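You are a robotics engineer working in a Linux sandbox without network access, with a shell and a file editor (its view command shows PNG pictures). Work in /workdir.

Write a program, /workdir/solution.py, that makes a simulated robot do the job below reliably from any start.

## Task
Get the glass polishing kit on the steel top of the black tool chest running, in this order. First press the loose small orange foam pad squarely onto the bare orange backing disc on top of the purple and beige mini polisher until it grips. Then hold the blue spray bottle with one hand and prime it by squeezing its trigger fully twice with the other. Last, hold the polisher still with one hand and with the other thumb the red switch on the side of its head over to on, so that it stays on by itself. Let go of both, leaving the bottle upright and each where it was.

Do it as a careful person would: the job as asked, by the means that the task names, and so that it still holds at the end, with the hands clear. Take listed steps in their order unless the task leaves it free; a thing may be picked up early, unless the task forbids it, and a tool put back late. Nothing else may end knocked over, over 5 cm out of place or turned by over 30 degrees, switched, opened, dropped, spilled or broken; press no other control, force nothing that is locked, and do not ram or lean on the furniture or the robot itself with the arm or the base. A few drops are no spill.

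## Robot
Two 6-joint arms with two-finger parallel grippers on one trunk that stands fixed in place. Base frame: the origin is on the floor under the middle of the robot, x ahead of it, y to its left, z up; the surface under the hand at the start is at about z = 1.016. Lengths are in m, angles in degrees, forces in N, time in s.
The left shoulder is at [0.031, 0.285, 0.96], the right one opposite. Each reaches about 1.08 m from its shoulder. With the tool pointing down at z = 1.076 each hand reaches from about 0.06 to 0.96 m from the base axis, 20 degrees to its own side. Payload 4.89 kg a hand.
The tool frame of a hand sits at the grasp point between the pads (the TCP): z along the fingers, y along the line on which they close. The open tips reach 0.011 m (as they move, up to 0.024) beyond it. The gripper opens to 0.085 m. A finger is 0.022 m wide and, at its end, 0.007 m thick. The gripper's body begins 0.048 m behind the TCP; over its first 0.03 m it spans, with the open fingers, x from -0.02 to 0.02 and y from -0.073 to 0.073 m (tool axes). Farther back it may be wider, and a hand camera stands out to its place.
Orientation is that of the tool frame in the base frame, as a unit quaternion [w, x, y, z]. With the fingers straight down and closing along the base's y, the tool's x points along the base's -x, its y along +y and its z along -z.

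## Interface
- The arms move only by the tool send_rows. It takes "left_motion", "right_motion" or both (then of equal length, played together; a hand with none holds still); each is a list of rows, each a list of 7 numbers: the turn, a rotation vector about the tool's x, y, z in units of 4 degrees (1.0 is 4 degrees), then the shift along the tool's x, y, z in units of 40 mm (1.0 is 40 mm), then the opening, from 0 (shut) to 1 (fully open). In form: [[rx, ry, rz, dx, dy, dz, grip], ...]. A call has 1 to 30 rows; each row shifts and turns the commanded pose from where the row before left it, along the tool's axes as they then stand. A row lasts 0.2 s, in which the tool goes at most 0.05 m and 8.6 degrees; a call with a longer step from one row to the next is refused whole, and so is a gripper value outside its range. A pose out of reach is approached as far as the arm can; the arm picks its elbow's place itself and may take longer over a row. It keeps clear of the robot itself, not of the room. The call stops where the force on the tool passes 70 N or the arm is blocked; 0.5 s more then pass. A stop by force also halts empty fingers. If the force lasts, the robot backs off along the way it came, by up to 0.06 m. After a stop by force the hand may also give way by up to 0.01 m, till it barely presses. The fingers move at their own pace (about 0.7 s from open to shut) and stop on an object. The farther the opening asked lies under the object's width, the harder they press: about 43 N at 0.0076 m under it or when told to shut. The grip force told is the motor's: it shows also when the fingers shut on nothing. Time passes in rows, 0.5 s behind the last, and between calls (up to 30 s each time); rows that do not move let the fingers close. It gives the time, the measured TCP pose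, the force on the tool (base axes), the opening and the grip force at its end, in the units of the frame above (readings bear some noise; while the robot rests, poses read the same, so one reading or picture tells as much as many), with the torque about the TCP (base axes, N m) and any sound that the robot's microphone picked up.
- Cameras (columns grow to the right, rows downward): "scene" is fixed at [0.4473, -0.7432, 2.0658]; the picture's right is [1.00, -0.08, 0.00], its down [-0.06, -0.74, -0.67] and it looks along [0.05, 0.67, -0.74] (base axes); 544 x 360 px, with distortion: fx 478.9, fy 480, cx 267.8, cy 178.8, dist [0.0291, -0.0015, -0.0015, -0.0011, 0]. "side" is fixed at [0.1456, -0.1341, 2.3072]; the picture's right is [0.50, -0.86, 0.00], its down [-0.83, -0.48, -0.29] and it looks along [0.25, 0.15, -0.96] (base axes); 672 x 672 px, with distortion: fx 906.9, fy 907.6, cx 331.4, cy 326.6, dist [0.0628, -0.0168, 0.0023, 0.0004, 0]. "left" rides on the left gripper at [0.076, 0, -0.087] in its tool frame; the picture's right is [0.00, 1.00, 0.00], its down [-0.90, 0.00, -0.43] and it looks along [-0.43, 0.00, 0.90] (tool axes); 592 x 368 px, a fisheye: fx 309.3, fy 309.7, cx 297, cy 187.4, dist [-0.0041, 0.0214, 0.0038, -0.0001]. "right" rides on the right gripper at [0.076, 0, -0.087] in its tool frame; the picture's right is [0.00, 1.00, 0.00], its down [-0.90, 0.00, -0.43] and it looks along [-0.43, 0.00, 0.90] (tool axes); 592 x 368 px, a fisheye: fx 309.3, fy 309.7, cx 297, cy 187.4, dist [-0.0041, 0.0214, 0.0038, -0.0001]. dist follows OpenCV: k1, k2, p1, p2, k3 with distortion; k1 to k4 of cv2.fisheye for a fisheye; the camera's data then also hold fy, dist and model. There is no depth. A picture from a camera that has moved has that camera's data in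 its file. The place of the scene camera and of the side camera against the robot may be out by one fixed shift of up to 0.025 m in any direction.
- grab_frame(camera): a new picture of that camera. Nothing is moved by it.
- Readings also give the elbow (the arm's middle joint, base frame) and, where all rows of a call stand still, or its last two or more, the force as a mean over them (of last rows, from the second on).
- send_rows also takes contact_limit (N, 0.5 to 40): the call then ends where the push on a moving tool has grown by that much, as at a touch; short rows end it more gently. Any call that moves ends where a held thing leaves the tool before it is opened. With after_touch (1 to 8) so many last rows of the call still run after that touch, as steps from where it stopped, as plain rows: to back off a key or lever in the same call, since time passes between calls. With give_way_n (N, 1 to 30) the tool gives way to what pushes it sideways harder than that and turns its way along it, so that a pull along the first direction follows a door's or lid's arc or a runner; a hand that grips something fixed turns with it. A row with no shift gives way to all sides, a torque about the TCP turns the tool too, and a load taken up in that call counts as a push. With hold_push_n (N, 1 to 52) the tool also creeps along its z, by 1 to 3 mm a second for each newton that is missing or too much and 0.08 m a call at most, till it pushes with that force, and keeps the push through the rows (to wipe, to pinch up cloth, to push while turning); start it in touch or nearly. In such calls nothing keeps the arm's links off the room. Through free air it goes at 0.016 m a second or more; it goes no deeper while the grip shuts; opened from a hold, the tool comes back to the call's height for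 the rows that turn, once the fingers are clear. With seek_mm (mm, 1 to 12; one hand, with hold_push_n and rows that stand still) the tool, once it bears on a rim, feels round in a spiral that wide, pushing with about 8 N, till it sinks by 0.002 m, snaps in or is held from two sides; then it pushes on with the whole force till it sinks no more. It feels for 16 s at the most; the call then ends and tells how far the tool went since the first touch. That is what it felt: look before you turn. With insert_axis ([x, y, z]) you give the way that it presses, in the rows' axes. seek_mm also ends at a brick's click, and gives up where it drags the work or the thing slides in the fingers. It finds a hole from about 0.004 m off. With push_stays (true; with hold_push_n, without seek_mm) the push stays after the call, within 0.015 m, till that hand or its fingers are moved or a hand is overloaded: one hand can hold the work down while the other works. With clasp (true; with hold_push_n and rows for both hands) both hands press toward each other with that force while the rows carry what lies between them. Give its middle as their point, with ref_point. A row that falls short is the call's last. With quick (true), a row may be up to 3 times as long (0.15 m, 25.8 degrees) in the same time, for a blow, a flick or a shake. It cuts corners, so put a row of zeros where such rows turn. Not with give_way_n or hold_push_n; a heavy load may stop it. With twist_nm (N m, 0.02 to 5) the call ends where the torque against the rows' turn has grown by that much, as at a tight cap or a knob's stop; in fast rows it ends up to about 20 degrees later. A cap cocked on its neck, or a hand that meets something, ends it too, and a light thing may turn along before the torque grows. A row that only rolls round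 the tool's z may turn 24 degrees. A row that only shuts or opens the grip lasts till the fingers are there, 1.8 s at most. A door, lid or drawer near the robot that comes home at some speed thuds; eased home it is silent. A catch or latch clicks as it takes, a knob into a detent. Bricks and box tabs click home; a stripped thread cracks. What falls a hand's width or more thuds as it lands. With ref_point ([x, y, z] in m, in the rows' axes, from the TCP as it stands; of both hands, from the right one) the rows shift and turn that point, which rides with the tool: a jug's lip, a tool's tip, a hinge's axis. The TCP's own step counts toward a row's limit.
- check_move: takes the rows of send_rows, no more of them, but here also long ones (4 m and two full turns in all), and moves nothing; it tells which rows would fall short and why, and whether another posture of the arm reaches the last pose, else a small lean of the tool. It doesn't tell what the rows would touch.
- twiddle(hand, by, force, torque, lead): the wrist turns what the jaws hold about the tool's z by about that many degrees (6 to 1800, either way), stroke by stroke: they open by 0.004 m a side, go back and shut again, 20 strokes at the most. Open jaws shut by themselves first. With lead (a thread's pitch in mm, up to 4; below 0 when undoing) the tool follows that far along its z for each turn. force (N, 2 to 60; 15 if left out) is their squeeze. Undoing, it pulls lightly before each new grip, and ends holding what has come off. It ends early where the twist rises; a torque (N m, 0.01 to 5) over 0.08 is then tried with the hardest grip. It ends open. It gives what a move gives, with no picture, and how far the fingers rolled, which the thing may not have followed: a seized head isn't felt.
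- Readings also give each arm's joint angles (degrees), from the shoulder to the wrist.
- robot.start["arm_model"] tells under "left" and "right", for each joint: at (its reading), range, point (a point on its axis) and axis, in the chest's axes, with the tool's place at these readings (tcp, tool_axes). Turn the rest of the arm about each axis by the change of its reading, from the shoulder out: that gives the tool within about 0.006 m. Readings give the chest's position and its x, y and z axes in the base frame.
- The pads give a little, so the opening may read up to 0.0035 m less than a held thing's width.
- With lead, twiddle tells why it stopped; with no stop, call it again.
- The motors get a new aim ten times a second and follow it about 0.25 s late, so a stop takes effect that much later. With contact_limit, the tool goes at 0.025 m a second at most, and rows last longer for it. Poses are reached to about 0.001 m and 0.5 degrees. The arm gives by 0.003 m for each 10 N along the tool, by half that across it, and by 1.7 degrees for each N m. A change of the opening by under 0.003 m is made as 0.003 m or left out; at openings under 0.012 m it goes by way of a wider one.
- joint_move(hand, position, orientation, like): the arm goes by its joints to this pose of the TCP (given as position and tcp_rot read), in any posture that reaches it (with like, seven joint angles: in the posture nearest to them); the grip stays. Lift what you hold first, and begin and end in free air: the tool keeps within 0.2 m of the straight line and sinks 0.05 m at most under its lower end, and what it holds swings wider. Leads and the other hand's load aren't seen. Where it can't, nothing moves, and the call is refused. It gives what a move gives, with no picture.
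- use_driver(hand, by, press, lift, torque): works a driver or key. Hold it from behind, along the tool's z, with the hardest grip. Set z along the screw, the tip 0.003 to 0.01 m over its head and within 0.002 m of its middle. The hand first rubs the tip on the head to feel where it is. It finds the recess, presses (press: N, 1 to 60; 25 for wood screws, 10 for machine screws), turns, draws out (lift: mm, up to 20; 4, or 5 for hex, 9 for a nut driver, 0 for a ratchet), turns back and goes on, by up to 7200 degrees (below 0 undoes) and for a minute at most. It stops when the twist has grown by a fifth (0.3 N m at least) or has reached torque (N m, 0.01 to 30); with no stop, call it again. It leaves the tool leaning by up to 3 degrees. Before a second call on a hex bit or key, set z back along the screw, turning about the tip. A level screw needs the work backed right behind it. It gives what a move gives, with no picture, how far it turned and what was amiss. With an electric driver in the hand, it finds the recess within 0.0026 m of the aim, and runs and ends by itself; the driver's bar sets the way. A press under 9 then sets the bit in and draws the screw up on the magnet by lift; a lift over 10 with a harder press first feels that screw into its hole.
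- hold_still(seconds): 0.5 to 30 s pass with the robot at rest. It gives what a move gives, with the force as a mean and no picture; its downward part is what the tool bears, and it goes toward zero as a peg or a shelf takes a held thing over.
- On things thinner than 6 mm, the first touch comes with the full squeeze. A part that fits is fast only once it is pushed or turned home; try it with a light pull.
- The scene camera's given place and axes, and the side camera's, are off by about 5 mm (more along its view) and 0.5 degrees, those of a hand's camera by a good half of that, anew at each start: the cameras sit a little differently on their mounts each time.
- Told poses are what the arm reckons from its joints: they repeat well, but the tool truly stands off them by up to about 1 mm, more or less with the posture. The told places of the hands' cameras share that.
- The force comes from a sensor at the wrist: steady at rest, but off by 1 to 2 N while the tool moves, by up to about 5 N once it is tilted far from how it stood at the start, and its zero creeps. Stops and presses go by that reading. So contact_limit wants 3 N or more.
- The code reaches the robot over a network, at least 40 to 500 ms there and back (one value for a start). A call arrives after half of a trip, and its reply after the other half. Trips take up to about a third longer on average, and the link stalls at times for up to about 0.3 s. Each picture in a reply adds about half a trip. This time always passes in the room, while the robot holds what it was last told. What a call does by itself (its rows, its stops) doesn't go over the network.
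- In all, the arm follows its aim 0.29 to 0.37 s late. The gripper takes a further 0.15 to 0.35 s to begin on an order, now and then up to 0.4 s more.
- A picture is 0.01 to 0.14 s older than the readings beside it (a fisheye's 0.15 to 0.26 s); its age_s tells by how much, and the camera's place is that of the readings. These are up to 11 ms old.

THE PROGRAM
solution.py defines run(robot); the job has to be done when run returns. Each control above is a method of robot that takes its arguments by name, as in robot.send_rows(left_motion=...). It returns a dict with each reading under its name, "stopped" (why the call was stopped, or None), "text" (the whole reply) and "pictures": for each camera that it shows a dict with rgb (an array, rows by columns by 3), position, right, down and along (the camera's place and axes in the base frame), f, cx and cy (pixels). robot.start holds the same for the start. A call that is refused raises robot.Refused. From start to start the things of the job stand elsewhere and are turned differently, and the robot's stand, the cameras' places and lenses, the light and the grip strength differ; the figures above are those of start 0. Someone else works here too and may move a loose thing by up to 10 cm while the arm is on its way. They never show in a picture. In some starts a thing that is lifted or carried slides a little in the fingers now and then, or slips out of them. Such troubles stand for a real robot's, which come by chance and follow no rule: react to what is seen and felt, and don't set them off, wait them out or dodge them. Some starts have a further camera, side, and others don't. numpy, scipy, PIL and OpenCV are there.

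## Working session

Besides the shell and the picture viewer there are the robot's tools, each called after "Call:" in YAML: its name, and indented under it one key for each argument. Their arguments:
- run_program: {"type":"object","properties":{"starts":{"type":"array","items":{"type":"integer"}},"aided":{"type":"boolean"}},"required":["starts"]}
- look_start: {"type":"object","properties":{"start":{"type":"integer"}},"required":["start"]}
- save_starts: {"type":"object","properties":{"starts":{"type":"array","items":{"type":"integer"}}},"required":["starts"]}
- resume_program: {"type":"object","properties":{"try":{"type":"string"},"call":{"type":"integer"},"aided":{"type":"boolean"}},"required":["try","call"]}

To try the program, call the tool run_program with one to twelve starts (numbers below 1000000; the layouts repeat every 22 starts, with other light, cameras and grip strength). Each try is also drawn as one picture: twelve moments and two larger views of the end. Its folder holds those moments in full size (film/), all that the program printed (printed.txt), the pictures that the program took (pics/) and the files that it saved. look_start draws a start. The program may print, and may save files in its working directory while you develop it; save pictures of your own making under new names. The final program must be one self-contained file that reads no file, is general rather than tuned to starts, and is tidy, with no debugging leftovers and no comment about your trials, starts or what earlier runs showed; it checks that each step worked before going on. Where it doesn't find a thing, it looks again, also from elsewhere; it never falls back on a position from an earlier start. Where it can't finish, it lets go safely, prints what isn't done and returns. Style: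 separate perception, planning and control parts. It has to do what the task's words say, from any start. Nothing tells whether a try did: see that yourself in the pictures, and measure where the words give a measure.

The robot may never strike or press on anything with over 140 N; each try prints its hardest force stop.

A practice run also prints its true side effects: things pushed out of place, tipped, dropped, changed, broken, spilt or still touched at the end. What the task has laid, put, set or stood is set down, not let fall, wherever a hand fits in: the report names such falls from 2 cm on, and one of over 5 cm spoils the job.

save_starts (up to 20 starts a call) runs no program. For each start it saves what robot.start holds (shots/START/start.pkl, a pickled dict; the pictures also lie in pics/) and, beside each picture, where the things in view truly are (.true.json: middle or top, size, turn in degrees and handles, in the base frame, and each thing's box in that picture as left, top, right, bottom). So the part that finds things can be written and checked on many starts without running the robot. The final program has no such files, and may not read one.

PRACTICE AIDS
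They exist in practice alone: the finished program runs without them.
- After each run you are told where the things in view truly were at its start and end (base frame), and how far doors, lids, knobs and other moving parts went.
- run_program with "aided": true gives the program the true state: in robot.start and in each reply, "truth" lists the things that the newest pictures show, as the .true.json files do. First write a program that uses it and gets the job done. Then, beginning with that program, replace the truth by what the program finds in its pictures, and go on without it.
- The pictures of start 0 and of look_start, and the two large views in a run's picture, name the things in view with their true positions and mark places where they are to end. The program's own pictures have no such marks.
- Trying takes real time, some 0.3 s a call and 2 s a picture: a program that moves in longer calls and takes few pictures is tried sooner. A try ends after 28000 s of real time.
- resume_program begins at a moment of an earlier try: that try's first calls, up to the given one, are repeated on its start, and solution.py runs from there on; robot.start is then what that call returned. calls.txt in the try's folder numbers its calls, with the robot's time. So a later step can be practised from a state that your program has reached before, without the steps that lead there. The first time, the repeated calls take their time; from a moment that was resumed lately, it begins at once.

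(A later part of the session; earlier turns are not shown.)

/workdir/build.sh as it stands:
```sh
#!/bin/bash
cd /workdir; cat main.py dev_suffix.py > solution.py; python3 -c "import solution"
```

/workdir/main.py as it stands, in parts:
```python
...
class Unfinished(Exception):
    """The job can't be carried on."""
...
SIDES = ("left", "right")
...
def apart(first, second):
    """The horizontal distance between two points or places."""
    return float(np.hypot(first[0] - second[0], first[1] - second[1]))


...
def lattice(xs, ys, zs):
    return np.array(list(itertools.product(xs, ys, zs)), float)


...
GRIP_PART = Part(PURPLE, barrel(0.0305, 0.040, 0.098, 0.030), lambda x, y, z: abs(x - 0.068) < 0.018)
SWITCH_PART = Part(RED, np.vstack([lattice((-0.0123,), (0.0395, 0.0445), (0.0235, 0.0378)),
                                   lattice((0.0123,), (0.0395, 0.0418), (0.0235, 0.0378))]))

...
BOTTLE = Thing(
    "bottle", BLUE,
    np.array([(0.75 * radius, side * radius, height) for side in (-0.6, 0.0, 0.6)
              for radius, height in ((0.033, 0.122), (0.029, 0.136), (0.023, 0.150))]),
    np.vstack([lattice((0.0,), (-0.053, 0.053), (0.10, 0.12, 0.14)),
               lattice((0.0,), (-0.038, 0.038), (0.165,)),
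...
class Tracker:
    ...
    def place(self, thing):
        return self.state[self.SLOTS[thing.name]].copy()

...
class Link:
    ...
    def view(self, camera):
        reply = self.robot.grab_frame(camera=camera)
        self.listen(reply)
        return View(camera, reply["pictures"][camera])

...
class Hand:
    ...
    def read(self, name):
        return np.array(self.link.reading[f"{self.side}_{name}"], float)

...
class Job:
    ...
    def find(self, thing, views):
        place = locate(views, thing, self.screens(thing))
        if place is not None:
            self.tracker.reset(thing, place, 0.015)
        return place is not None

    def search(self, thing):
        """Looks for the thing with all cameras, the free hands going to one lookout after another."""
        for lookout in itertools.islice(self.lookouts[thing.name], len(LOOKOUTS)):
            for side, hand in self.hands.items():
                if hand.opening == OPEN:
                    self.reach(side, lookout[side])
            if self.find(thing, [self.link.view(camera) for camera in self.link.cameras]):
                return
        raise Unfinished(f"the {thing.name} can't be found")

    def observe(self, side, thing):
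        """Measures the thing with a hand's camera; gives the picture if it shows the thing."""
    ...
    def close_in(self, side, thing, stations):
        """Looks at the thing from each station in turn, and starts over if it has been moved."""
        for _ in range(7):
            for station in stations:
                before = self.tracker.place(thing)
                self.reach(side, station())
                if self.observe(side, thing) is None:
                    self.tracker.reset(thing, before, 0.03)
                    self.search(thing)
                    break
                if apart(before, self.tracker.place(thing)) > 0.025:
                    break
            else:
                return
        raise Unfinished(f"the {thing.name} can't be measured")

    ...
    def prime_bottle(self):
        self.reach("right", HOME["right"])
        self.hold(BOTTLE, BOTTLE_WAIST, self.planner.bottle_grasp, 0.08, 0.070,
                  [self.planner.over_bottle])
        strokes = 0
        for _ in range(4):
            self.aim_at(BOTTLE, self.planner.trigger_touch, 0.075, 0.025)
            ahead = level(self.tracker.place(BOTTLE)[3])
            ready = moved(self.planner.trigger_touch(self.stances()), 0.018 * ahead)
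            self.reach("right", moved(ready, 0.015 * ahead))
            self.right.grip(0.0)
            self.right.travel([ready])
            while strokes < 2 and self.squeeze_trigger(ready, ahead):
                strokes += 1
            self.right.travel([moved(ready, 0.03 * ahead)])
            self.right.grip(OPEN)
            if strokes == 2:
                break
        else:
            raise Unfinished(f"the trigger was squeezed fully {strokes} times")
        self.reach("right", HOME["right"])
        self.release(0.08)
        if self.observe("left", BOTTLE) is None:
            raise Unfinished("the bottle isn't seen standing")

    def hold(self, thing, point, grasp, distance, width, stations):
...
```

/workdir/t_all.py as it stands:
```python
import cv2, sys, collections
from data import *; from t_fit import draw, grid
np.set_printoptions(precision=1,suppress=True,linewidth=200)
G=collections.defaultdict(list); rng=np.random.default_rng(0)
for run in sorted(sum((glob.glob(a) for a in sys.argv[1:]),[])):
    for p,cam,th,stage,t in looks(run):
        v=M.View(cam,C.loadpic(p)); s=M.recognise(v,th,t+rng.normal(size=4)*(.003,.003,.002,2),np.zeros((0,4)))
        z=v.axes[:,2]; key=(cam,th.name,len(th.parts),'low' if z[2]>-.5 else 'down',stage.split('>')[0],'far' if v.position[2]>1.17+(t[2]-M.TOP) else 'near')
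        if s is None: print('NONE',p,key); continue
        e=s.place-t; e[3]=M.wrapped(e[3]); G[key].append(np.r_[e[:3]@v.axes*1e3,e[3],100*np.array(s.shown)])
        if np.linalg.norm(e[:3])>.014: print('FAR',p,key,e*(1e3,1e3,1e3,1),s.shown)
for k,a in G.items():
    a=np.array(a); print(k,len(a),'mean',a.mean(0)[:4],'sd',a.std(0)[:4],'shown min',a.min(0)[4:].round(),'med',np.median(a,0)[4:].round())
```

```bash
cd /workdir; python3 - <<'EOF'
s=open('main.py').read()
def rep(a,b,new):
    global s
    i=s.index(a); j=s.index(b,i); s=s[:i]+new+s[j:]
def sub(a,b):
    global s
    assert a in s,a
    s=s.replace(a,b)
sub("lattice((-0.0123,), (0.0395, 0.0445), (0.0235, 0.0378))","lattice((-0.0126,), (0.0398, 0.0452), (0.0232, 0.0378))")
sub("lattice((0.0123,), (0.0395, 0.0418), (0.0235, 0.0378))","lattice((0.0126,), (0.0398, 0.0416), (0.0232, 0.0378))")
sub('''        """Looks for the thing with all cameras, the free hands going to one lookout after another."""
''','''        """Looks for the thing with the fixed cameras, then with all from one lookout after another."""
        self.find(thing, [self.link.view(name) for name in self.link.cameras if name not in SIDES])
''')
sub("if apart(before, self.tracker.place(thing)) > 0.025:","if apart(before, self.tracker.place(thing)) > 0.012:")
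sub('''        if self.observe("left", BOTTLE) is None:
            raise Unfinished("the bottle isn't seen standing")
''','''        held_at = self.tracker.place(BOTTLE)
        if self.observe("left", BOTTLE) is None or apart(held_at, self.tracker.place(BOTTLE)) > 0.006:
            self.close_in("left", BOTTLE, [self.planner.over_bottle])
''')
open('main.py','w').write(s)
EOF
python3 t_all.py 'runs/00[78]_*' | grep polisher| cut -c1-220; ./build.sh
```

```text
('right', 'polisher', 3, 'down', 'survey', 'far') 22 mean [-0.   0.4 -1.2 -0.8] sd [2.2 1.9 2.6 0.8] shown min [56.  0.  0.] med [100.  69.  92.]
('right', 'polisher', 3, 'down', 'fit_pad', 'far') 11 mean [ 0.3  0.2 -1.1 -1.8] sd [2.1 1.4 2.5 3.6] shown min [100.   0.   0.] med [100.   0.   0.]
('left', 'polisher', 3, 'down', 'switch_on', 'far') 11 mean [0.2 0.9 0.7 0.2] sd [1.7 2.3 1.9 0.3] shown min [82. 96.  0.] med [100. 100.   0.]
('right', 'polisher', 1, 'low', 'switch_on', 'near') 11 mean [-1.2 -0.1 -1.9 -2.8] sd [2.2 1.8 3.2 0.7] shown min [100.] med [100.]
```

Call:
run_program:
  starts: [101,102,113,115,117,120,121,122,126,127,129,131]

```text
start 101: the program ran to its end; ended at 147 s after 83 calls; force stops 0; side effects: none; picture: runs/009_start101/film.png
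truly, at the start (base frame, m): mini polisher backing plate middle [0.7, -0.07, 1.108], turned to 0.0 degrees (shut 0.0, open 360.0); glass cleaner spray bottle middle [0.601, 0.128, 1.128], turned 102.0 degrees; spray trigger middle [0.608, 0.094, 1.192], turned to -0.0 degrees (shut 0.0, open 18.0); mini polisher middle [0.7, 0.031, 1.058], turned -90.0 degrees; mini polisher switch middle [0.659, -0.07, 1.046], turned to -7.0 degrees (shut -7.0, open 7.0); chest key middle [0.57, -0.258, 1.02], turned -90.0 degrees; pack charge button middle [0.688, 0.151, 1.12], slid to -0.0 (shut 0.0, open 0.003); battery pack two middle [0.7, 0.121, 1.088], turned -90.0 degrees; chest lock knob middle [0.479, -0.035, 0.947], turned to 0.0 degrees (shut 0.0, open 90.0); mini polisher speed dial middle [0.7, 0.191, 1.038], turned to 0.0 degrees (shut 0.0, open 135.0)
truly, at the end (base frame, m): mini polisher backing plate middle [0.703, -0.07, 1.108], turned to 9273.9 degrees (shut 0.0, open 360.0); glass cleaner spray bottle middle [0.6, 0.128, 1.128], turned 102.0 degrees; spray trigger middle [0.608, 0.094, 1.192], turned to -0.0 degrees (shut 0.0, open 18.0); mini polisher middle [0.702, 0.031, 1.058], turned -90.0 degrees; mini polisher switch middle [0.662, -0.07, 1.046], turned to 7.0 degrees (shut -7.0, open 7.0); chest key middle [0.57, -0.258, 1.02], turned -90.0 degrees; pack charge button middle [0.689, 0.151, 1.12], slid to -0.0 (shut 0.0, open 0.003); small cutting pad middle [0.703, -0.07, 1.125], turned -176.0 degrees
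truly, parts that move: mini polisher backing plate turns from 0 (shut) to 360 (open) degrees: 0 at the start, 0 to 9273.9 on the way, 9273.9 at the end; spray trigger turns from 0 (shut) to 18 (open) degrees: -0 at the start, -0 to 18 on the way, -0 at the end; mini polisher switch turns from -7 (shut) to 7 (open) degrees: -7 at the start, -7 to 7 on the way, 7 at the end; pack charge button slides from 0 (shut) to 3 (open) mm: -0 at the start, -0 to -0 on the way, -0 at the end; chest lock knob turns from 0 (shut) to 90 (open) degrees: 0 at the start, 0 to 0 on the way, 0 at the end; mini polisher speed dial turns from 0 (shut) to 135 (open) degrees: 0 at the start, 0 to 0 on the way, 0 at the end; tablet power key slides from 0 (shut) to 3 (open) mm: -0 at the start, -0 to -0 on the way, -0 at the end; wide top chest drawer slides from 0 (shut) to 464 (open) mm: 0 at the start, 0 to 0 on the way, 0 at the end
Done: finding the kit
Done: fitting the pad
Done: priming the bottle
Done: switching the polisher on

start 102: the program ran to its end; ended at 152 s after 90 calls; force stops 0; side effects: none; picture: runs/009_start102/film.png
truly, at the start (base frame, m): mini polisher backing plate middle [0.7, -0.07, 1.108], turned to 0.0 degrees (shut 0.0, open 360.0); glass cleaner spray bottle middle [0.608, 0.129, 1.128], turned 100.0 degrees; spray trigger middle [0.614, 0.095, 1.192], turned to -0.0 degrees (shut 0.0, open 18.0); mini polisher middle [0.7, 0.03, 1.058], turned -90.0 degrees; mini polisher switch middle [0.659, -0.07, 1.046], turned to -7.0 degrees (shut -7.0, open 7.0); pack charge button middle [0.688, 0.151, 1.12], slid to -0.0 (shut 0.0, open 0.003); battery pack two middle [0.7, 0.121, 1.088], turned -90.0 degrees; mini polisher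 speed dial middle [0.7, 0.191, 1.038], turned to 0.0 degrees (shut 0.0, open 135.0); chest lock knob middle [0.479, -0.035, 0.947], turned to 0.0 degrees (shut 0.0, open 90.0); chest key middle [0.57, -0.259, 1.02], turned -90.0 degrees
truly, at the end (base frame, m): mini polisher backing plate middle [0.699, -0.07, 1.108], turned to 9865.6 degrees (shut 0.0, open 360.0); glass cleaner spray bottle middle [0.609, 0.127, 1.128], turned 98.0 degrees; spray trigger middle [0.615, 0.093, 1.192], turned to -0.0 degrees (shut 0.0, open 18.0); mini polisher middle [0.699, 0.031, 1.058], turned -90.0 degrees; mini polisher switch middle [0.658, -0.07, 1.046], turned to 7.0 degrees (shut -7.0, open 7.0); chest key middle [0.57, -0.259, 1.02], turned -90.0 degrees; pack charge button middle [0.686, 0.151, 1.12], slid to -0.0 (shut 0.0, open 0.003); small cutting pad middle [0.699, -0.07, 1.125], turned 57.0 degrees; chest lock knob middle [0.479, -0.035, 0.947], turned to 0.0 degrees (shut 0.0, open 90.0)
truly, parts that move: mini polisher backing plate turns from 0 (shut) to 360 (open) degrees: 0 at the start, 0 to 9865.6 on the way, 9865.6 at the end; spray trigger turns from 0 (shut) to 18 (open) degrees: -0 at the start, -0 to 18 on the way, -0 at the end; mini polisher switch turns from -7 (shut) to 7 (open) degrees: -7 at the start, -7 to 7 on the way, 7 at the end; pack charge button slides from 0 (shut) to 3 (open) mm: -0 at the start, -0 to -0 on the way, -0 at the end; mini polisher speed dial turns from 0 (shut) to 135 (open) degrees: 0 at the start, 0 to 0 on the way, 0 at the end; chest lock knob turns from 0 (shut) to 90 (open) degrees: 0 at the start, 0 to 0 on the way, 0 at the end; tablet power key slides from 0 (shut) to 3 (open) mm: -0 at the start, -0 to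 -0 on the way, -0 at the end; wide top chest drawer slides from 0 (shut) to 464 (open) mm: 0 at the start, 0 to 0 on the way, 0 at the end
Done: finding the kit
Done: fitting the pad
Done: priming the bottle
Done: switching the polisher on

start 113: the program ran to its end; ended at 153 s after 84 calls; force stops 0; side effects: none; picture: runs/009_start113/film.png
truly, at the start (base frame, m): mini polisher backing plate middle [0.65, -0.12, 1.108], turned to 0.0 degrees (shut 0.0, open 360.0); glass cleaner spray bottle middle [0.505, 0.156, 1.128], turned 50.0 degrees; spray trigger middle [0.483, 0.13, 1.192], turned to -0.0 degrees (shut 0.0, open 18.0); mini polisher middle [0.65, -0.019, 1.058], turned -90.0 degrees; mini polisher switch middle [0.609, -0.12, 1.046], turned to -7.0 degrees (shut -7.0, open 7.0); chest key middle [0.52, -0.308, 1.02], turned -90.0 degrees; pack charge button middle [0.638, 0.101, 1.12], slid to -0.0 (shut 0.0, open 0.003); battery pack two middle [0.65, 0.071, 1.088], turned -90.0 degrees; mini polisher speed dial middle [0.65, 0.141, 1.038], turned to 0.0 degrees (shut 0.0, open 135.0); chest lock knob middle [0.429, -0.085, 0.947], turned to 0.0 degrees (shut 0.0, open 90.0); small cutting pad middle [0.81, -0.25, 1.027], turned -90.0 degrees
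truly, at the end (base frame, m): mini polisher backing plate middle [0.651, -0.12, 1.108], turned to 10277.5 degrees (shut 0.0, open 360.0); glass cleaner spray bottle middle [0.505, 0.156, 1.128], turned 50.0 degrees; spray trigger middle [0.483, 0.13, 1.192], turned to -0.0 degrees (shut 0.0, open 18.0); mini polisher middle [0.651, -0.019, 1.058], turned -90.0 degrees; mini polisher switch middle [0.61, -0.12, 1.046], turned to 7.0 degrees (shut -7.0, open 7.0); chest key middle [0.52, -0.308, 1.02], turned -90.0 degrees; small cutting pad middle [0.651, -0.12, 1.125], turned 108.0 degrees; pack charge button middle [0.638, 0.101, 1.12], slid to -0.0 (shut 0.0, open 0.003); chest lock knob middle [0.429, -0.085, 0.947], turned to 0.0 degrees (shut 0.0, open 90.0)
truly, parts that move: mini polisher backing plate turns from 0 (shut) to 360 (open) degrees: 0 at the start, -0.1 to 10277.5 on the way, 10277.5 at the end; spray trigger turns from 0 (shut) to 18 (open) degrees: -0 at the start, -0 to 18 on the way, -0 at the end; mini polisher switch turns from -7 (shut) to 7 (open) degrees: -7 at the start, -7 to 7 on the way, 7 at the end; pack charge button slides from 0 (shut) to 3 (open) mm: -0 at the start, -0 to -0 on the way, -0 at the end; mini polisher speed dial turns from 0 (shut) to 135 (open) degrees: 0 at the start, 0 to 0 on the way, 0 at the end; chest lock knob turns from 0 (shut) to 90 (open) degrees: 0 at the start, 0 to 0 on the way, 0 at the end; tablet power key slides from 0 (shut) to 3 (open) mm: -0 at the start, -0 to -0 on the way, -0 at the end; wide top chest drawer slides from 0 (shut) to 464 (open) mm: 0 at the start, 0 to 0 on the way, 0 at the end
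Done: finding the kit
Done: fitting the pad
Done: priming the bottle
Done: switching the polisher on

start 115: the program ran to its end; ended at 149 s after 80 calls; force stops 0; side effects: none; picture: runs/009_start115/film.png
truly, at the start (base frame, m): mini polisher backing plate middle [0.6, -0.07, 1.108], turned to 0.0 degrees (shut 0.0, open 360.0); glass cleaner spray bottle middle [0.469, 0.202, 1.128], turned 47.0 degrees; spray trigger middle [0.446, 0.177, 1.192], turned to -0.0 degrees (shut 0.0, open 18.0); mini polisher middle [0.6, 0.03, 1.058], turned -90.0 degrees; mini polisher switch middle [0.559, -0.07, 1.046], turned to -7.0 degrees (shut -7.0, open 7.0); chest key middle [0.47, -0.259, 1.02], turned -90.0 degrees; pack charge button middle [0.588, 0.151, 1.12], slid to -0.0 (shut 0.0, open 0.003); battery pack two middle [0.6, 0.121, 1.088], turned -90.0 degrees; chest lock knob middle [0.379, -0.035, 0.947], turned to 0.0 degrees (shut 0.0, open 90.0); mini polisher speed dial middle [0.6, 0.191, 1.038], turned to 0.0 degrees (shut 0.0, open 135.0); small cutting pad middle [0.76, -0.2, 1.027], turned -90.0 degrees
truly, at the end (base frame, m): mini polisher backing plate middle [0.6, -0.07, 1.108], turned to 9480.0 degrees (shut 0.0, open 360.0); glass cleaner spray bottle middle [0.468, 0.201, 1.128], turned 47.0 degrees; spray trigger middle [0.444, 0.176, 1.192], turned to -0.0 degrees (shut 0.0, open 18.0); mini polisher middle [0.6, 0.03, 1.058], turned -90.0 degrees; mini polisher switch middle [0.559, -0.07, 1.046], turned to 7.0 degrees (shut -7.0, open 7.0); chest key middle [0.47, -0.259, 1.02], turned -90.0 degrees; pack charge button middle [0.588, 0.151, 1.12], slid to -0.0 (shut 0.0, open 0.003); small cutting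 pad middle [0.6, -0.07, 1.125], turned 30.0 degrees; battery pack two middle [0.6, 0.121, 1.088], turned -90.0 degrees; mini polisher speed dial middle [0.6, 0.191, 1.038], turned to 0.0 degrees (shut 0.0, open 135.0); chest lock knob middle [0.379, -0.035, 0.947], turned to 0.0 degrees (shut 0.0, open 90.0)
truly, parts that move: mini polisher backing plate turns from 0 (shut) to 360 (open) degrees: 0 at the start, 0 to 9480 on the way, 9480 at the end; spray trigger turns from 0 (shut) to 18 (open) degrees: -0 at the start, -0 to 18 on the way, -0 at the end; mini polisher switch turns from -7 (shut) to 7 (open) degrees: -7 at the start, -7 to 7 on the way, 7 at the end; pack charge button slides from 0 (shut) to 3 (open) mm: -0 at the start, -0 to -0 on the way, -0 at the end; chest lock knob turns from 0 (shut) to 90 (open) degrees: 0 at the start, 0 to 0 on the way, 0 at the end; mini polisher speed dial turns from 0 (shut) to 135 (open) degrees: 0 at the start, 0 to 0 on the way, 0 at the end; tablet power key slides from 0 (shut) to 3 (open) mm: -0 at the start, -0 to -0 on the way, -0 at the end; wide top chest drawer slides from 0 (shut) to 464 (open) mm: 0 at the start, 0 to 0 on the way, 0 at the end
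Done: finding the kit
Done: fitting the pad
Done: priming the bottle
Done: switching the polisher on

start 117: the program ran to its end; ended at 140 s after 86 calls; force stops 0; side effects: none; picture: runs/009_start117/film.png
truly, at the start (base frame, m): mini polisher backing plate middle [0.65, -0.12, 1.108], turned to 0.0 degrees (shut 0.0, open 360.0); glass cleaner spray bottle middle [0.589, 0.264, 1.128], turned 89.0 degrees; spray trigger middle [0.589, 0.229, 1.192], turned to -0.0 degrees (shut 0.0, open 18.0); mini polisher middle [0.65, -0.019, 1.058], turned -90.0 degrees; mini polisher switch middle [0.609, -0.12, 1.046], turned to -7.0 degrees (shut -7.0, open 7.0); chest key middle [0.52, -0.308, 1.02], turned -90.0 degrees; pack charge button middle [0.638, 0.101, 1.12], slid to -0.0 (shut 0.0, open 0.003); battery pack two middle [0.65, 0.071, 1.088], turned -90.0 degrees; chest lock knob middle [0.429, -0.085, 0.947], turned to 0.0 degrees (shut 0.0, open 90.0); mini polisher speed dial middle [0.65, 0.141, 1.038], turned to 0.0 degrees (shut 0.0, open 135.0); small cutting pad middle [0.81, -0.25, 1.027], turned -90.0 degrees
truly, at the end (base frame, m): mini polisher backing plate middle [0.648, -0.119, 1.108], turned to 8407.6 degrees (shut 0.0, open 360.0); glass cleaner spray bottle middle [0.589, 0.261, 1.128], turned 88.0 degrees; spray trigger middle [0.588, 0.226, 1.192], turned to -0.0 degrees (shut 0.0, open 18.0); mini polisher middle [0.649, -0.019, 1.058], turned -90.0 degrees; mini polisher switch middle [0.608, -0.12, 1.046], turned to 7.0 degrees (shut -7.0, open 7.0); chest key middle [0.52, -0.308, 1.02], turned -90.0 degrees; small cutting pad middle [0.648, -0.119, 1.125], turned 38.0 degrees; pack charge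 button middle [0.637, 0.102, 1.12], slid to -0.0 (shut 0.0, open 0.003); chest lock knob middle [0.429, -0.085, 0.947], turned to 0.0 degrees (shut 0.0, open 90.0); mini polisher speed dial middle [0.649, 0.142, 1.038], turned to 0.0 degrees (shut 0.0, open 135.0)
truly, parts that move: mini polisher backing plate turns from 0 (shut) to 360 (open) degrees: 0 at the start, -0.1 to 8407.6 on the way, 8407.6 at the end; spray trigger turns from 0 (shut) to 18 (open) degrees: -0 at the start, -0 to 18 on the way, -0 at the end; mini polisher switch turns from -7 (shut) to 7 (open) degrees: -7 at the start, -7 to 7 on the way, 7 at the end; pack charge button slides from 0 (shut) to 3 (open) mm: -0 at the start, -0 to -0 on the way, -0 at the end; chest lock knob turns from 0 (shut) to 90 (open) degrees: 0 at the start, 0 to 0 on the way, 0 at the end; mini polisher speed dial turns from 0 (shut) to 135 (open) degrees: 0 at the start, 0 to 0 on the way, 0 at the end; tablet power key slides from 0 (shut) to 3 (open) mm: -0 at the start, -0 to -0 on the way, -0 at the end; wide top chest drawer slides from 0 (shut) to 464 (open) mm: 0 at the start, 0 to 0 on the way, 0 at the end
Done: finding the kit
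Done: fitting the pad
Done: priming the bottle
Done: switching the polisher on

start 120: the program ran to its end; ended at 169 s after 81 calls; force stops 0; side effects: none; picture: runs/009_start120/film.png
truly, at the start (base frame, m): mini polisher backing plate middle [0.65, -0.12, 1.108], turned to 0.0 degrees (shut 0.0, open 360.0); glass cleaner spray bottle middle [0.513, 0.216, 1.128], turned 57.0 degrees; spray trigger middle [0.494, 0.187, 1.192], turned to -0.0 degrees (shut 0.0, open 18.0); mini polisher middle [0.65, -0.019, 1.058], turned -90.0 degrees; mini polisher switch middle [0.609, -0.12, 1.046], turned to -7.0 degrees (shut -7.0, open 7.0); chest key middle [0.52, -0.308, 1.02], turned -90.0 degrees; pack charge button middle [0.638, 0.101, 1.12], slid to -0.0 (shut 0.0, open 0.003); battery pack two middle [0.65, 0.071, 1.088], turned -90.0 degrees; mini polisher speed dial middle [0.65, 0.141, 1.038], turned to 0.0 degrees (shut 0.0, open 135.0); chest lock knob middle [0.429, -0.085, 0.947], turned to 0.0 degrees (shut 0.0, open 90.0); small cutting pad middle [0.81, -0.25, 1.027], turned -90.0 degrees
truly, at the end (base frame, m): mini polisher backing plate middle [0.648, -0.12, 1.108], turned to 10409.6 degrees (shut 0.0, open 360.0); glass cleaner spray bottle middle [0.512, 0.214, 1.128], turned 56.0 degrees; spray trigger middle [0.493, 0.186, 1.192], turned to -0.0 degrees (shut 0.0, open 18.0); mini polisher middle [0.648, -0.019, 1.058], turned -90.0 degrees; mini polisher switch middle [0.607, -0.12, 1.046], turned to 7.0 degrees (shut -7.0, open 7.0); chest key middle [0.52, -0.308, 1.02], turned -90.0 degrees; small cutting pad middle [0.648, -0.12, 1.125], turned -120.0 degrees; pack charge button middle [0.636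, 0.101, 1.12], slid to -0.0 (shut 0.0, open 0.003); chest lock knob middle [0.429, -0.085, 0.947], turned to 0.0 degrees (shut 0.0, open 90.0)
truly, parts that move: mini polisher backing plate turns from 0 (shut) to 360 (open) degrees: 0 at the start, 0 to 10409.6 on the way, 10409.6 at the end; spray trigger turns from 0 (shut) to 18 (open) degrees: -0 at the start, -0 to 18 on the way, -0 at the end; mini polisher switch turns from -7 (shut) to 7 (open) degrees: -7 at the start, -7 to 7 on the way, 7 at the end; pack charge button slides from 0 (shut) to 3 (open) mm: -0 at the start, -0 to -0 on the way, -0 at the end; mini polisher speed dial turns from 0 (shut) to 135 (open) degrees: 0 at the start, 0 to 0 on the way, 0 at the end; chest lock knob turns from 0 (shut) to 90 (open) degrees: 0 at the start, 0 to 0 on the way, 0 at the end; tablet power key slides from 0 (shut) to 3 (open) mm: -0 at the start, -0 to -0 on the way, -0 at the end; wide top chest drawer slides from 0 (shut) to 464 (open) mm: 0 at the start, 0 to 0 on the way, 0 at the end
Done: finding the kit
Done: fitting the pad
Done: priming the bottle
Done: switching the polisher on

start 121: the program ran to its end; ended at 153 s after 83 calls; force stops 0; side effects: none; picture: runs/009_start121/film.png
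truly, at the start (base frame, m): mini polisher backing plate middle [0.6, -0.07, 1.108], turned to 0.0 degrees (shut 0.0, open 360.0); glass cleaner spray bottle middle [0.429, 0.228, 1.128], turned 93.0 degrees; spray trigger middle [0.431, 0.193, 1.192], turned to -0.0 degrees (shut 0.0, open 18.0); mini polisher middle [0.6, 0.031, 1.058], turned -90.0 degrees; mini polisher switch middle [0.559, -0.07, 1.046], turned to -7.0 degrees (shut -7.0, open 7.0); chest key middle [0.47, -0.258, 1.02], turned -90.0 degrees; pack charge button middle [0.588, 0.151, 1.12], slid to -0.0 (shut 0.0, open 0.003); battery pack two middle [0.6, 0.121, 1.088], turned -90.0 degrees; mini polisher speed dial middle [0.6, 0.191, 1.038], turned to 0.0 degrees (shut 0.0, open 135.0); small cutting pad middle [0.76, -0.2, 1.027], turned -90.0 degrees; chest lock knob middle [0.379, -0.035, 0.947], turned to 0.0 degrees (shut 0.0, open 90.0)
truly, at the end (base frame, m): mini polisher backing plate middle [0.599, -0.07, 1.108], turned to 9643.8 degrees (shut 0.0, open 360.0); glass cleaner spray bottle middle [0.43, 0.226, 1.128], turned 92.0 degrees; spray trigger middle [0.431, 0.192, 1.192], turned to -0.0 degrees (shut 0.0, open 18.0); mini polisher middle [0.6, 0.031, 1.058], turned -90.0 degrees; mini polisher switch middle [0.558, -0.07, 1.046], turned to 7.0 degrees (shut -7.0, open 7.0); chest key middle [0.47, -0.258, 1.02], turned -90.0 degrees; pack charge button middle [0.588, 0.151, 1.12], slid to -0.0 (shut 0.0, open 0.003); small cutting pad middle [0.599, -0.07, 1.125], turned -167.0 degrees; battery pack two middle [0.6, 0.121, 1.088], turned -90.0 degrees; mini polisher speed dial middle [0.6, 0.191, 1.038], turned to 0.0 degrees (shut 0.0, open 135.0); chest lock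 knob middle [0.379, -0.035, 0.947], turned to 0.0 degrees (shut 0.0, open 90.0)
truly, parts that move: mini polisher backing plate turns from 0 (shut) to 360 (open) degrees: 0 at the start, 0 to 9643.8 on the way, 9643.8 at the end; spray trigger turns from 0 (shut) to 18 (open) degrees: -0 at the start, -0 to 18 on the way, -0 at the end; mini polisher switch turns from -7 (shut) to 7 (open) degrees: -7 at the start, -7 to 7 on the way, 7 at the end; pack charge button slides from 0 (shut) to 3 (open) mm: -0 at the start, -0 to -0 on the way, -0 at the end; mini polisher speed dial turns from 0 (shut) to 135 (open) degrees: 0 at the start, 0 to 0 on the way, 0 at the end; chest lock knob turns from 0 (shut) to 90 (open) degrees: 0 at the start, 0 to 0 on the way, 0 at the end; tablet power key slides from 0 (shut) to 3 (open) mm: -0 at the start, -0 to -0 on the way, -0 at the end; wide top chest drawer slides from 0 (shut) to 464 (open) mm: 0 at the start, 0 to 0 on the way, 0 at the end
Done: finding the kit
Done: fitting the pad
Done: priming the bottle
Done: switching the polisher on

start 122: the program ran to its end; ended at 153 s after 84 calls; force stops 0; side effects: none; picture: runs/009_start122/film.png
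truly, at the start (base frame, m): mini polisher backing plate middle [0.65, -0.12, 1.108], turned to 0.0 degrees (shut 0.0, open 360.0); glass cleaner spray bottle middle [0.618, 0.308, 1.128], turned 76.0 degrees; spray trigger middle [0.61, 0.274, 1.192], turned to -0.0 degrees (shut 0.0, open 18.0); mini polisher middle [0.65, -0.02, 1.058], turned -90.0 degrees; mini polisher switch middle [0.609, -0.12, 1.046], turned to -7.0 degrees (shut -7.0, open 7.0); pack charge button middle [0.638, 0.101, 1.12], slid to -0.0 (shut 0.0, open 0.003); battery pack two middle [0.65, 0.071, 1.088], turned -90.0 degrees; mini polisher speed dial middle [0.65, 0.141, 1.038], turned to 0.0 degrees (shut 0.0, open 135.0); chest lock knob middle [0.429, -0.085, 0.947], turned to 0.0 degrees (shut 0.0, open 90.0); chest key middle [0.52, -0.309, 1.02], turned -90.0 degrees
truly, at the end (base frame, m): mini polisher backing plate middle [0.65, -0.12, 1.108], turned to 8782.6 degrees (shut 0.0, open 360.0); glass cleaner spray bottle middle [0.618, 0.302, 1.128], turned 74.0 degrees; spray trigger middle [0.608, 0.269, 1.192], turned to -0.0 degrees (shut 0.0, open 18.0); mini polisher middle [0.649, -0.019, 1.058], turned -90.0 degrees; mini polisher switch middle [0.609, -0.12, 1.046], turned to 7.0 degrees (shut -7.0, open 7.0); chest key middle [0.52, -0.309, 1.02], turned -90.0 degrees; small cutting pad middle [0.65, -0.12, 1.125], turned 53.0 degrees; pack charge button middle [0.637, 0.101, 1.12], slid to -0.0 (shut 0.0, open 0.003); chest lock knob middle [0.429, -0.085, 0.947], turned to 0.0 degrees (shut 0.0, open 90.0); mini polisher speed dial middle [0.649, 0.141, 1.038], turned to 0.0 degrees (shut 0.0, open 135.0)
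truly, parts that move: mini polisher backing plate turns from 0 (shut) to 360 (open) degrees: 0 at the start, 0 to 8782.6 on the way, 8782.6 at the end; spray trigger turns from 0 (shut) to 18 (open) degrees: -0 at the start, -0 to 18 on the way, -0 at the end; mini polisher switch turns from -7 (shut) to 7 (open) degrees: -7 at the start, -7 to 7 on the way, 7 at the end; pack charge button slides from 0 (shut) to 3 (open) mm: -0 at the start, -0 to -0 on the way, -0 at the end; mini polisher speed dial turns from 0 (shut) to 135 (open) degrees: 0 at the start, 0 to 0 on the way, 0 at the end; chest lock knob turns from 0 (shut) to 90 (open) degrees: 0 at the start, 0 to 0 on the way, 0 at the end; tablet power key slides from 0 (shut) to 3 (open) mm: -0 at the start, -0 to -0 on the way, -0 at the end; wide top chest drawer slides from 0 (shut) to 464 (open) mm: 0 at the start, 0 to 0 on the way, 0 at the end
Done: finding the kit
Done: fitting the pad
Done: priming the bottle
Done: switching the polisher on

start 126: the program ran to its end; ended at 98 s after 46 calls; force stops 0; side effects: none; picture: runs/009_start126/film.png
truly, at the start (base frame, m): mini polisher backing plate middle [0.6, -0.02, 1.108], turned to 0.0 degrees (shut 0.0, open 360.0); glass cleaner spray bottle middle [0.468, 0.28, 1.128], turned 55.0 degrees; spray trigger middle [0.448, 0.252, 1.192], turned to -0.0 degrees (shut 0.0, open 18.0); mini polisher middle [0.6, 0.08, 1.058], turned -90.0 degrees; mini polisher switch middle [0.559, -0.02, 1.046], turned to -7.0 degrees (shut -7.0, open 7.0); pack charge button middle [0.588, 0.201, 1.12], slid to -0.0 (shut 0.0, open 0.003); battery pack two middle [0.6, 0.171, 1.088], turned -90.0 degrees; chest key middle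 [0.47, -0.209, 1.02], turned -90.0 degrees; mini polisher speed dial middle [0.6, 0.241, 1.038], turned to 0.0 degrees (shut 0.0, open 135.0); chest lock knob middle [0.379, 0.015, 0.947], turned to 0.0 degrees (shut 0.0, open 90.0)
truly, at the end (base frame, m): mini polisher backing plate middle [0.6, -0.02, 1.108], turned to 0.1 degrees (shut 0.0, open 360.0); glass cleaner spray bottle middle [0.468, 0.28, 1.128], turned 55.0 degrees; spray trigger middle [0.448, 0.252, 1.192], turned to -0.0 degrees (shut 0.0, open 18.0); mini polisher middle [0.6, 0.08, 1.058], turned -90.0 degrees; mini polisher switch middle [0.559, -0.02, 1.046], turned to -7.0 degrees (shut -7.0, open 7.0); chest key middle [0.47, -0.209, 1.02], turned -90.0 degrees; pack charge button middle [0.588, 0.201, 1.12], slid to -0.0 (shut 0.0, open 0.003); battery pack two middle [0.6, 0.171, 1.088], turned -90.0 degrees; mini polisher speed dial middle [0.6, 0.241, 1.038], turned to 0.0 degrees (shut 0.0, open 135.0); small cutting pad middle [0.602, -0.017, 1.124], turned -90.0 degrees
truly, parts that move: mini polisher backing plate turns from 0 (shut) to 360 (open) degrees: 0 at the start, 0 to 0.1 on the way, 0.1 at the end; spray trigger turns from 0 (shut) to 18 (open) degrees: -0 at the start, -0 to -0 on the way, -0 at the end; mini polisher switch turns from -7 (shut) to 7 (open) degrees: -7 at the start, -7 to -7 on the way, -7 at the end; pack charge button slides from 0 (shut) to 3 (open) mm: -0 at the start, -0 to -0 on the way, -0 at the end; mini polisher speed dial turns from 0 (shut) to 135 (open) degrees: 0 at the start, 0 to 0 on the way, 0 at the end; chest lock knob turns from 0 (shut) to 90 (open) degrees: 0 at the start, 0 to 0 on the way, 0 at the end; tablet power key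 slides from 0 (shut) to 3 (open) mm: -0 at the start, -0 to -0 on the way, -0 at the end; wide top chest drawer slides from 0 (shut) to 464 (open) mm: 0 at the start, 0 to 0 on the way, 0 at the end
Done: finding the kit
Stopped because the pad doesn't grip. Not done: fitting the pad, priming the bottle, switching the polisher on

start 127: the program ran to its end; ended at 146 s after 81 calls; force stops 0; side effects: none; picture: runs/009_start127/film.png
truly, at the start (base frame, m): mini polisher backing plate middle [0.65, -0.07, 1.108], turned to 0.0 degrees (shut 0.0, open 360.0); glass cleaner spray bottle middle [0.587, 0.269, 1.128], turned 78.0 degrees; spray trigger middle [0.58, 0.235, 1.192], turned to -0.0 degrees (shut 0.0, open 18.0); mini polisher middle [0.65, 0.03, 1.058], turned -90.0 degrees; mini polisher switch middle [0.609, -0.07, 1.046], turned to -7.0 degrees (shut -7.0, open 7.0); chest key middle [0.52, -0.259, 1.02], turned -90.0 degrees; pack charge button middle [0.638, 0.151, 1.12], slid to -0.0 (shut 0.0, open 0.003); chest lock knob middle [0.429, -0.035, 0.947], turned to 0.0 degrees (shut 0.0, open 90.0); battery pack two middle [0.65, 0.121, 1.088], turned -90.0 degrees; mini polisher speed dial middle [0.65, 0.191, 1.038], turned to 0.0 degrees (shut 0.0, open 135.0); small cutting pad middle [0.81, -0.2, 1.027], turned -90.0 degrees
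truly, at the end (base frame, m): mini polisher backing plate middle [0.648, -0.07, 1.108], turned to 8598.4 degrees (shut 0.0, open 360.0); glass cleaner spray bottle middle [0.587, 0.267, 1.128], turned 77.0 degrees; spray trigger middle [0.58, 0.234, 1.192], turned to -0.0 degrees (shut 0.0, open 18.0); mini polisher middle [0.648, 0.03, 1.058], turned -90.0 degrees; mini polisher switch middle [0.607, -0.07, 1.046], turned to 7.0 degrees (shut -7.0, open 7.0); chest key middle [0.52, -0.259, 1.02], turned -90.0 degrees; pack charge button middle [0.636, 0.151, 1.12], slid to -0.0 (shut 0.0, open 0.003); small cutting pad middle [0.648, -0.07, 1.125], turned -132.0 degrees; battery pack two middle [0.648, 0.121, 1.088], turned -90.0 degrees; mini polisher speed dial middle [0.648, 0.191, 1.038], turned to 0.0 degrees (shut 0.0, open 135.0); chest lock knob middle [0.429, -0.035, 0.947], turned to 0.0 degrees (shut 0.0, open 90.0)
truly, parts that move: mini polisher backing plate turns from 0 (shut) to 360 (open) degrees: 0 at the start, 0 to 8598.4 on the way, 8598.4 at the end; spray trigger turns from 0 (shut) to 18 (open) degrees: -0 at the start, -0 to 18 on the way, -0 at the end; mini polisher switch turns from -7 (shut) to 7 (open) degrees: -7 at the start, -7 to 7 on the way, 7 at the end; pack charge button slides from 0 (shut) to 3 (open) mm: -0 at the start, -0 to -0 on the way, -0 at the end; chest lock knob turns from 0 (shut) to 90 (open) degrees: 0 at the start, 0 to 0 on the way, 0 at the end; mini polisher speed dial turns from 0 (shut) to 135 (open) degrees: 0 at the start, 0 to 0 on the way, 0 at the end; tablet power key slides from 0 (shut) to 3 (open) mm: -0 at the start, -0 to -0 on the way, -0 at the end; wide top chest drawer slides from 0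 (shut) to 464 (open) mm: 0 at the start, 0 to 0 on the way, 0 at the end
Done: finding the kit
Done: fitting the pad
Done: priming the bottle
Done: switching the polisher on

start 129: the program ran to its end; ended at 146 s after 82 calls; force stops 0; side effects: none; picture: runs/009_start129/film.png
truly, at the start (base frame, m): mini polisher backing plate middle [0.65, -0.07, 1.108], turned to 0.0 degrees (shut 0.0, open 360.0); glass cleaner spray bottle middle [0.515, 0.261, 1.128], turned 82.0 degrees; spray trigger middle [0.51, 0.227, 1.192], turned to -0.0 degrees (shut 0.0, open 18.0); mini polisher middle [0.65, 0.03, 1.058], turned -90.0 degrees; mini polisher switch middle [0.609, -0.07, 1.046], turned to -7.0 degrees (shut -7.0, open 7.0); chest key middle [0.52, -0.259, 1.02], turned -90.0 degrees; chest lock knob middle [0.429, -0.035, 0.947], turned to 0.0 degrees (shut 0.0, open 90.0); pack charge button middle [0.638, 0.151, 1.12], slid to -0.0 (shut 0.0, open 0.003); battery pack two middle [0.65, 0.121, 1.088], turned -90.0 degrees; mini polisher speed dial middle [0.65, 0.191, 1.038], turned to 0.0 degrees (shut 0.0, open 135.0); small cutting pad middle [0.81, -0.2, 1.027], turned -90.0 degrees
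truly, at the end (base frame, m): mini polisher backing plate middle [0.652, -0.07, 1.108], turned to 9928.9 degrees (shut 0.0, open 360.0); glass cleaner spray bottle middle [0.516, 0.265, 1.128], turned 83.0 degrees; spray trigger middle [0.512, 0.231, 1.192], turned to -0.0 degrees (shut 0.0, open 18.0); mini polisher middle [0.651, 0.031, 1.058], turned -90.0 degrees; mini polisher switch middle [0.611, -0.07, 1.046], turned to 7.0 degrees (shut -7.0, open 7.0); chest key middle [0.52, -0.259, 1.02], turned -90.0 degrees; pack charge button middle [0.638, 0.151, 1.12], slid to -0.0 (shut 0.0, open 0.003); small cutting pad middle [0.652, -0.07, 1.125], turned 119.0 degrees; battery pack two middle [0.65, 0.121, 1.088], turned -90.0 degrees; mini polisher speed dial middle [0.65, 0.191, 1.038], turned to 0.0 degrees (shut 0.0, open 135.0); chest lock knob middle [0.429, -0.035, 0.947], turned to 0.0 degrees (shut 0.0, open 90.0)
truly, parts that move: mini polisher backing plate turns from 0 (shut) to 360 (open) degrees: 0 at the start, 0 to 9928.9 on the way, 9928.9 at the end; spray trigger turns from 0 (shut) to 18 (open) degrees: -0 at the start, -0 to 18 on the way, -0 at the end; mini polisher switch turns from -7 (shut) to 7 (open) degrees: -7 at the start, -7 to 7 on the way, 7 at the end; chest lock knob turns from 0 (shut) to 90 (open) degrees: 0 at the start, 0 to 0 on the way, 0 at the end; pack charge button slides from 0 (shut) to 3 (open) mm: -0 at the start, -0 to -0 on the way, -0 at the end; mini polisher speed dial turns from 0 (shut) to 135 (open) degrees: 0 at the start, 0 to 0 on the way, 0 at the end; tablet power key slides from 0 (shut) to 3 (open) mm: -0 at the start, -0 to -0 on the way, -0 at the end; wide top chest drawer slides from 0 (shut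) to 464 (open) mm: 0 at the start, 0 to 0 on the way, 0 at the end
Done: finding the kit
Done: fitting the pad
Done: priming the bottle
Done: switching the polisher on

start 131: the program ran to its end; ended at 159 s after 84 calls; force stops 0; side effects: none; picture: runs/009_start131/film.png
truly, at the start (base frame, m): mini polisher backing plate middle [0.6, -0.07, 1.108], turned to 0.0 degrees (shut 0.0, open 360.0); glass cleaner spray bottle middle [0.63, 0.324, 1.128], turned 104.0 degrees; spray trigger middle [0.638, 0.29, 1.192], turned to -0.0 degrees (shut 0.0, open 18.0); mini polisher middle [0.6, 0.031, 1.058], turned -90.0 degrees; mini polisher switch middle [0.559, -0.07, 1.046], turned to -7.0 degrees (shut -7.0, open 7.0); pack charge button middle [0.588, 0.151, 1.12], slid to -0.0 (shut 0.0, open 0.003); battery pack two middle [0.6, 0.121, 1.088], turned -90.0 degrees; mini polisher speed dial middle [0.6, 0.191, 1.038], turned to 0.0 degrees (shut 0.0, open 135.0); chest key middle [0.47, -0.258, 1.02], turned -90.0 degrees; chest lock knob middle [0.379, -0.035, 0.947], turned to 0.0 degrees (shut 0.0, open 90.0)
truly, at the end (base frame, m): mini polisher backing plate middle [0.603, -0.07, 1.108], turned to 9443.0 degrees (shut 0.0, open 360.0); glass cleaner spray bottle middle [0.631, 0.322, 1.128], turned 103.0 degrees; spray trigger middle [0.638, 0.288, 1.192], turned to -0.0 degrees (shut 0.0, open 18.0); mini polisher middle [0.602, 0.031, 1.058], turned -89.0 degrees; mini polisher switch middle [0.562, -0.07, 1.046], turned to 7.0 degrees (shut -7.0, open 7.0); chest key middle [0.47, -0.258, 1.02], turned -90.0 degrees; pack charge button middle [0.589, 0.151, 1.12], slid to -0.0 (shut 0.0, open 0.003); small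 cutting pad middle [0.603, -0.07, 1.125], turned -6.0 degrees; battery pack two middle [0.601, 0.121, 1.088], turned -89.0 degrees; mini polisher speed dial middle [0.6, 0.191, 1.038], turned to 0.0 degrees (shut 0.0, open 135.0); chest lock knob middle [0.379, -0.035, 0.947], turned to 0.0 degrees (shut 0.0, open 90.0)
truly, parts that move: mini polisher backing plate turns from 0 (shut) to 360 (open) degrees: 0 at the start, 0 to 9443 on the way, 9443 at the end; spray trigger turns from 0 (shut) to 18 (open) degrees: -0 at the start, -0 to 18 on the way, -0 at the end; mini polisher switch turns from -7 (shut) to 7 (open) degrees: -7 at the start, -7 to 7 on the way, 7 at the end; pack charge button slides from 0 (shut) to 3 (open) mm: -0 at the start, -0 to -0 on the way, -0 at the end; mini polisher speed dial turns from 0 (shut) to 135 (open) degrees: 0 at the start, 0 to 0 on the way, 0 at the end; chest lock knob turns from 0 (shut) to 90 (open) degrees: 0 at the start, 0 to 0 on the way, 0 at the end; tablet screen turns from 0 (shut) to 115 (open) degrees: 110 at the start, 110 to 110 on the way, 110 at the end; tablet power key slides from 0 (shut) to 3 (open) mm: -0 at the start, -0 to -0 on the way, -0 at the end
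Done: finding the kit
Done: fitting the pad
Done: priming the bottle
Done: switching the polisher on
```

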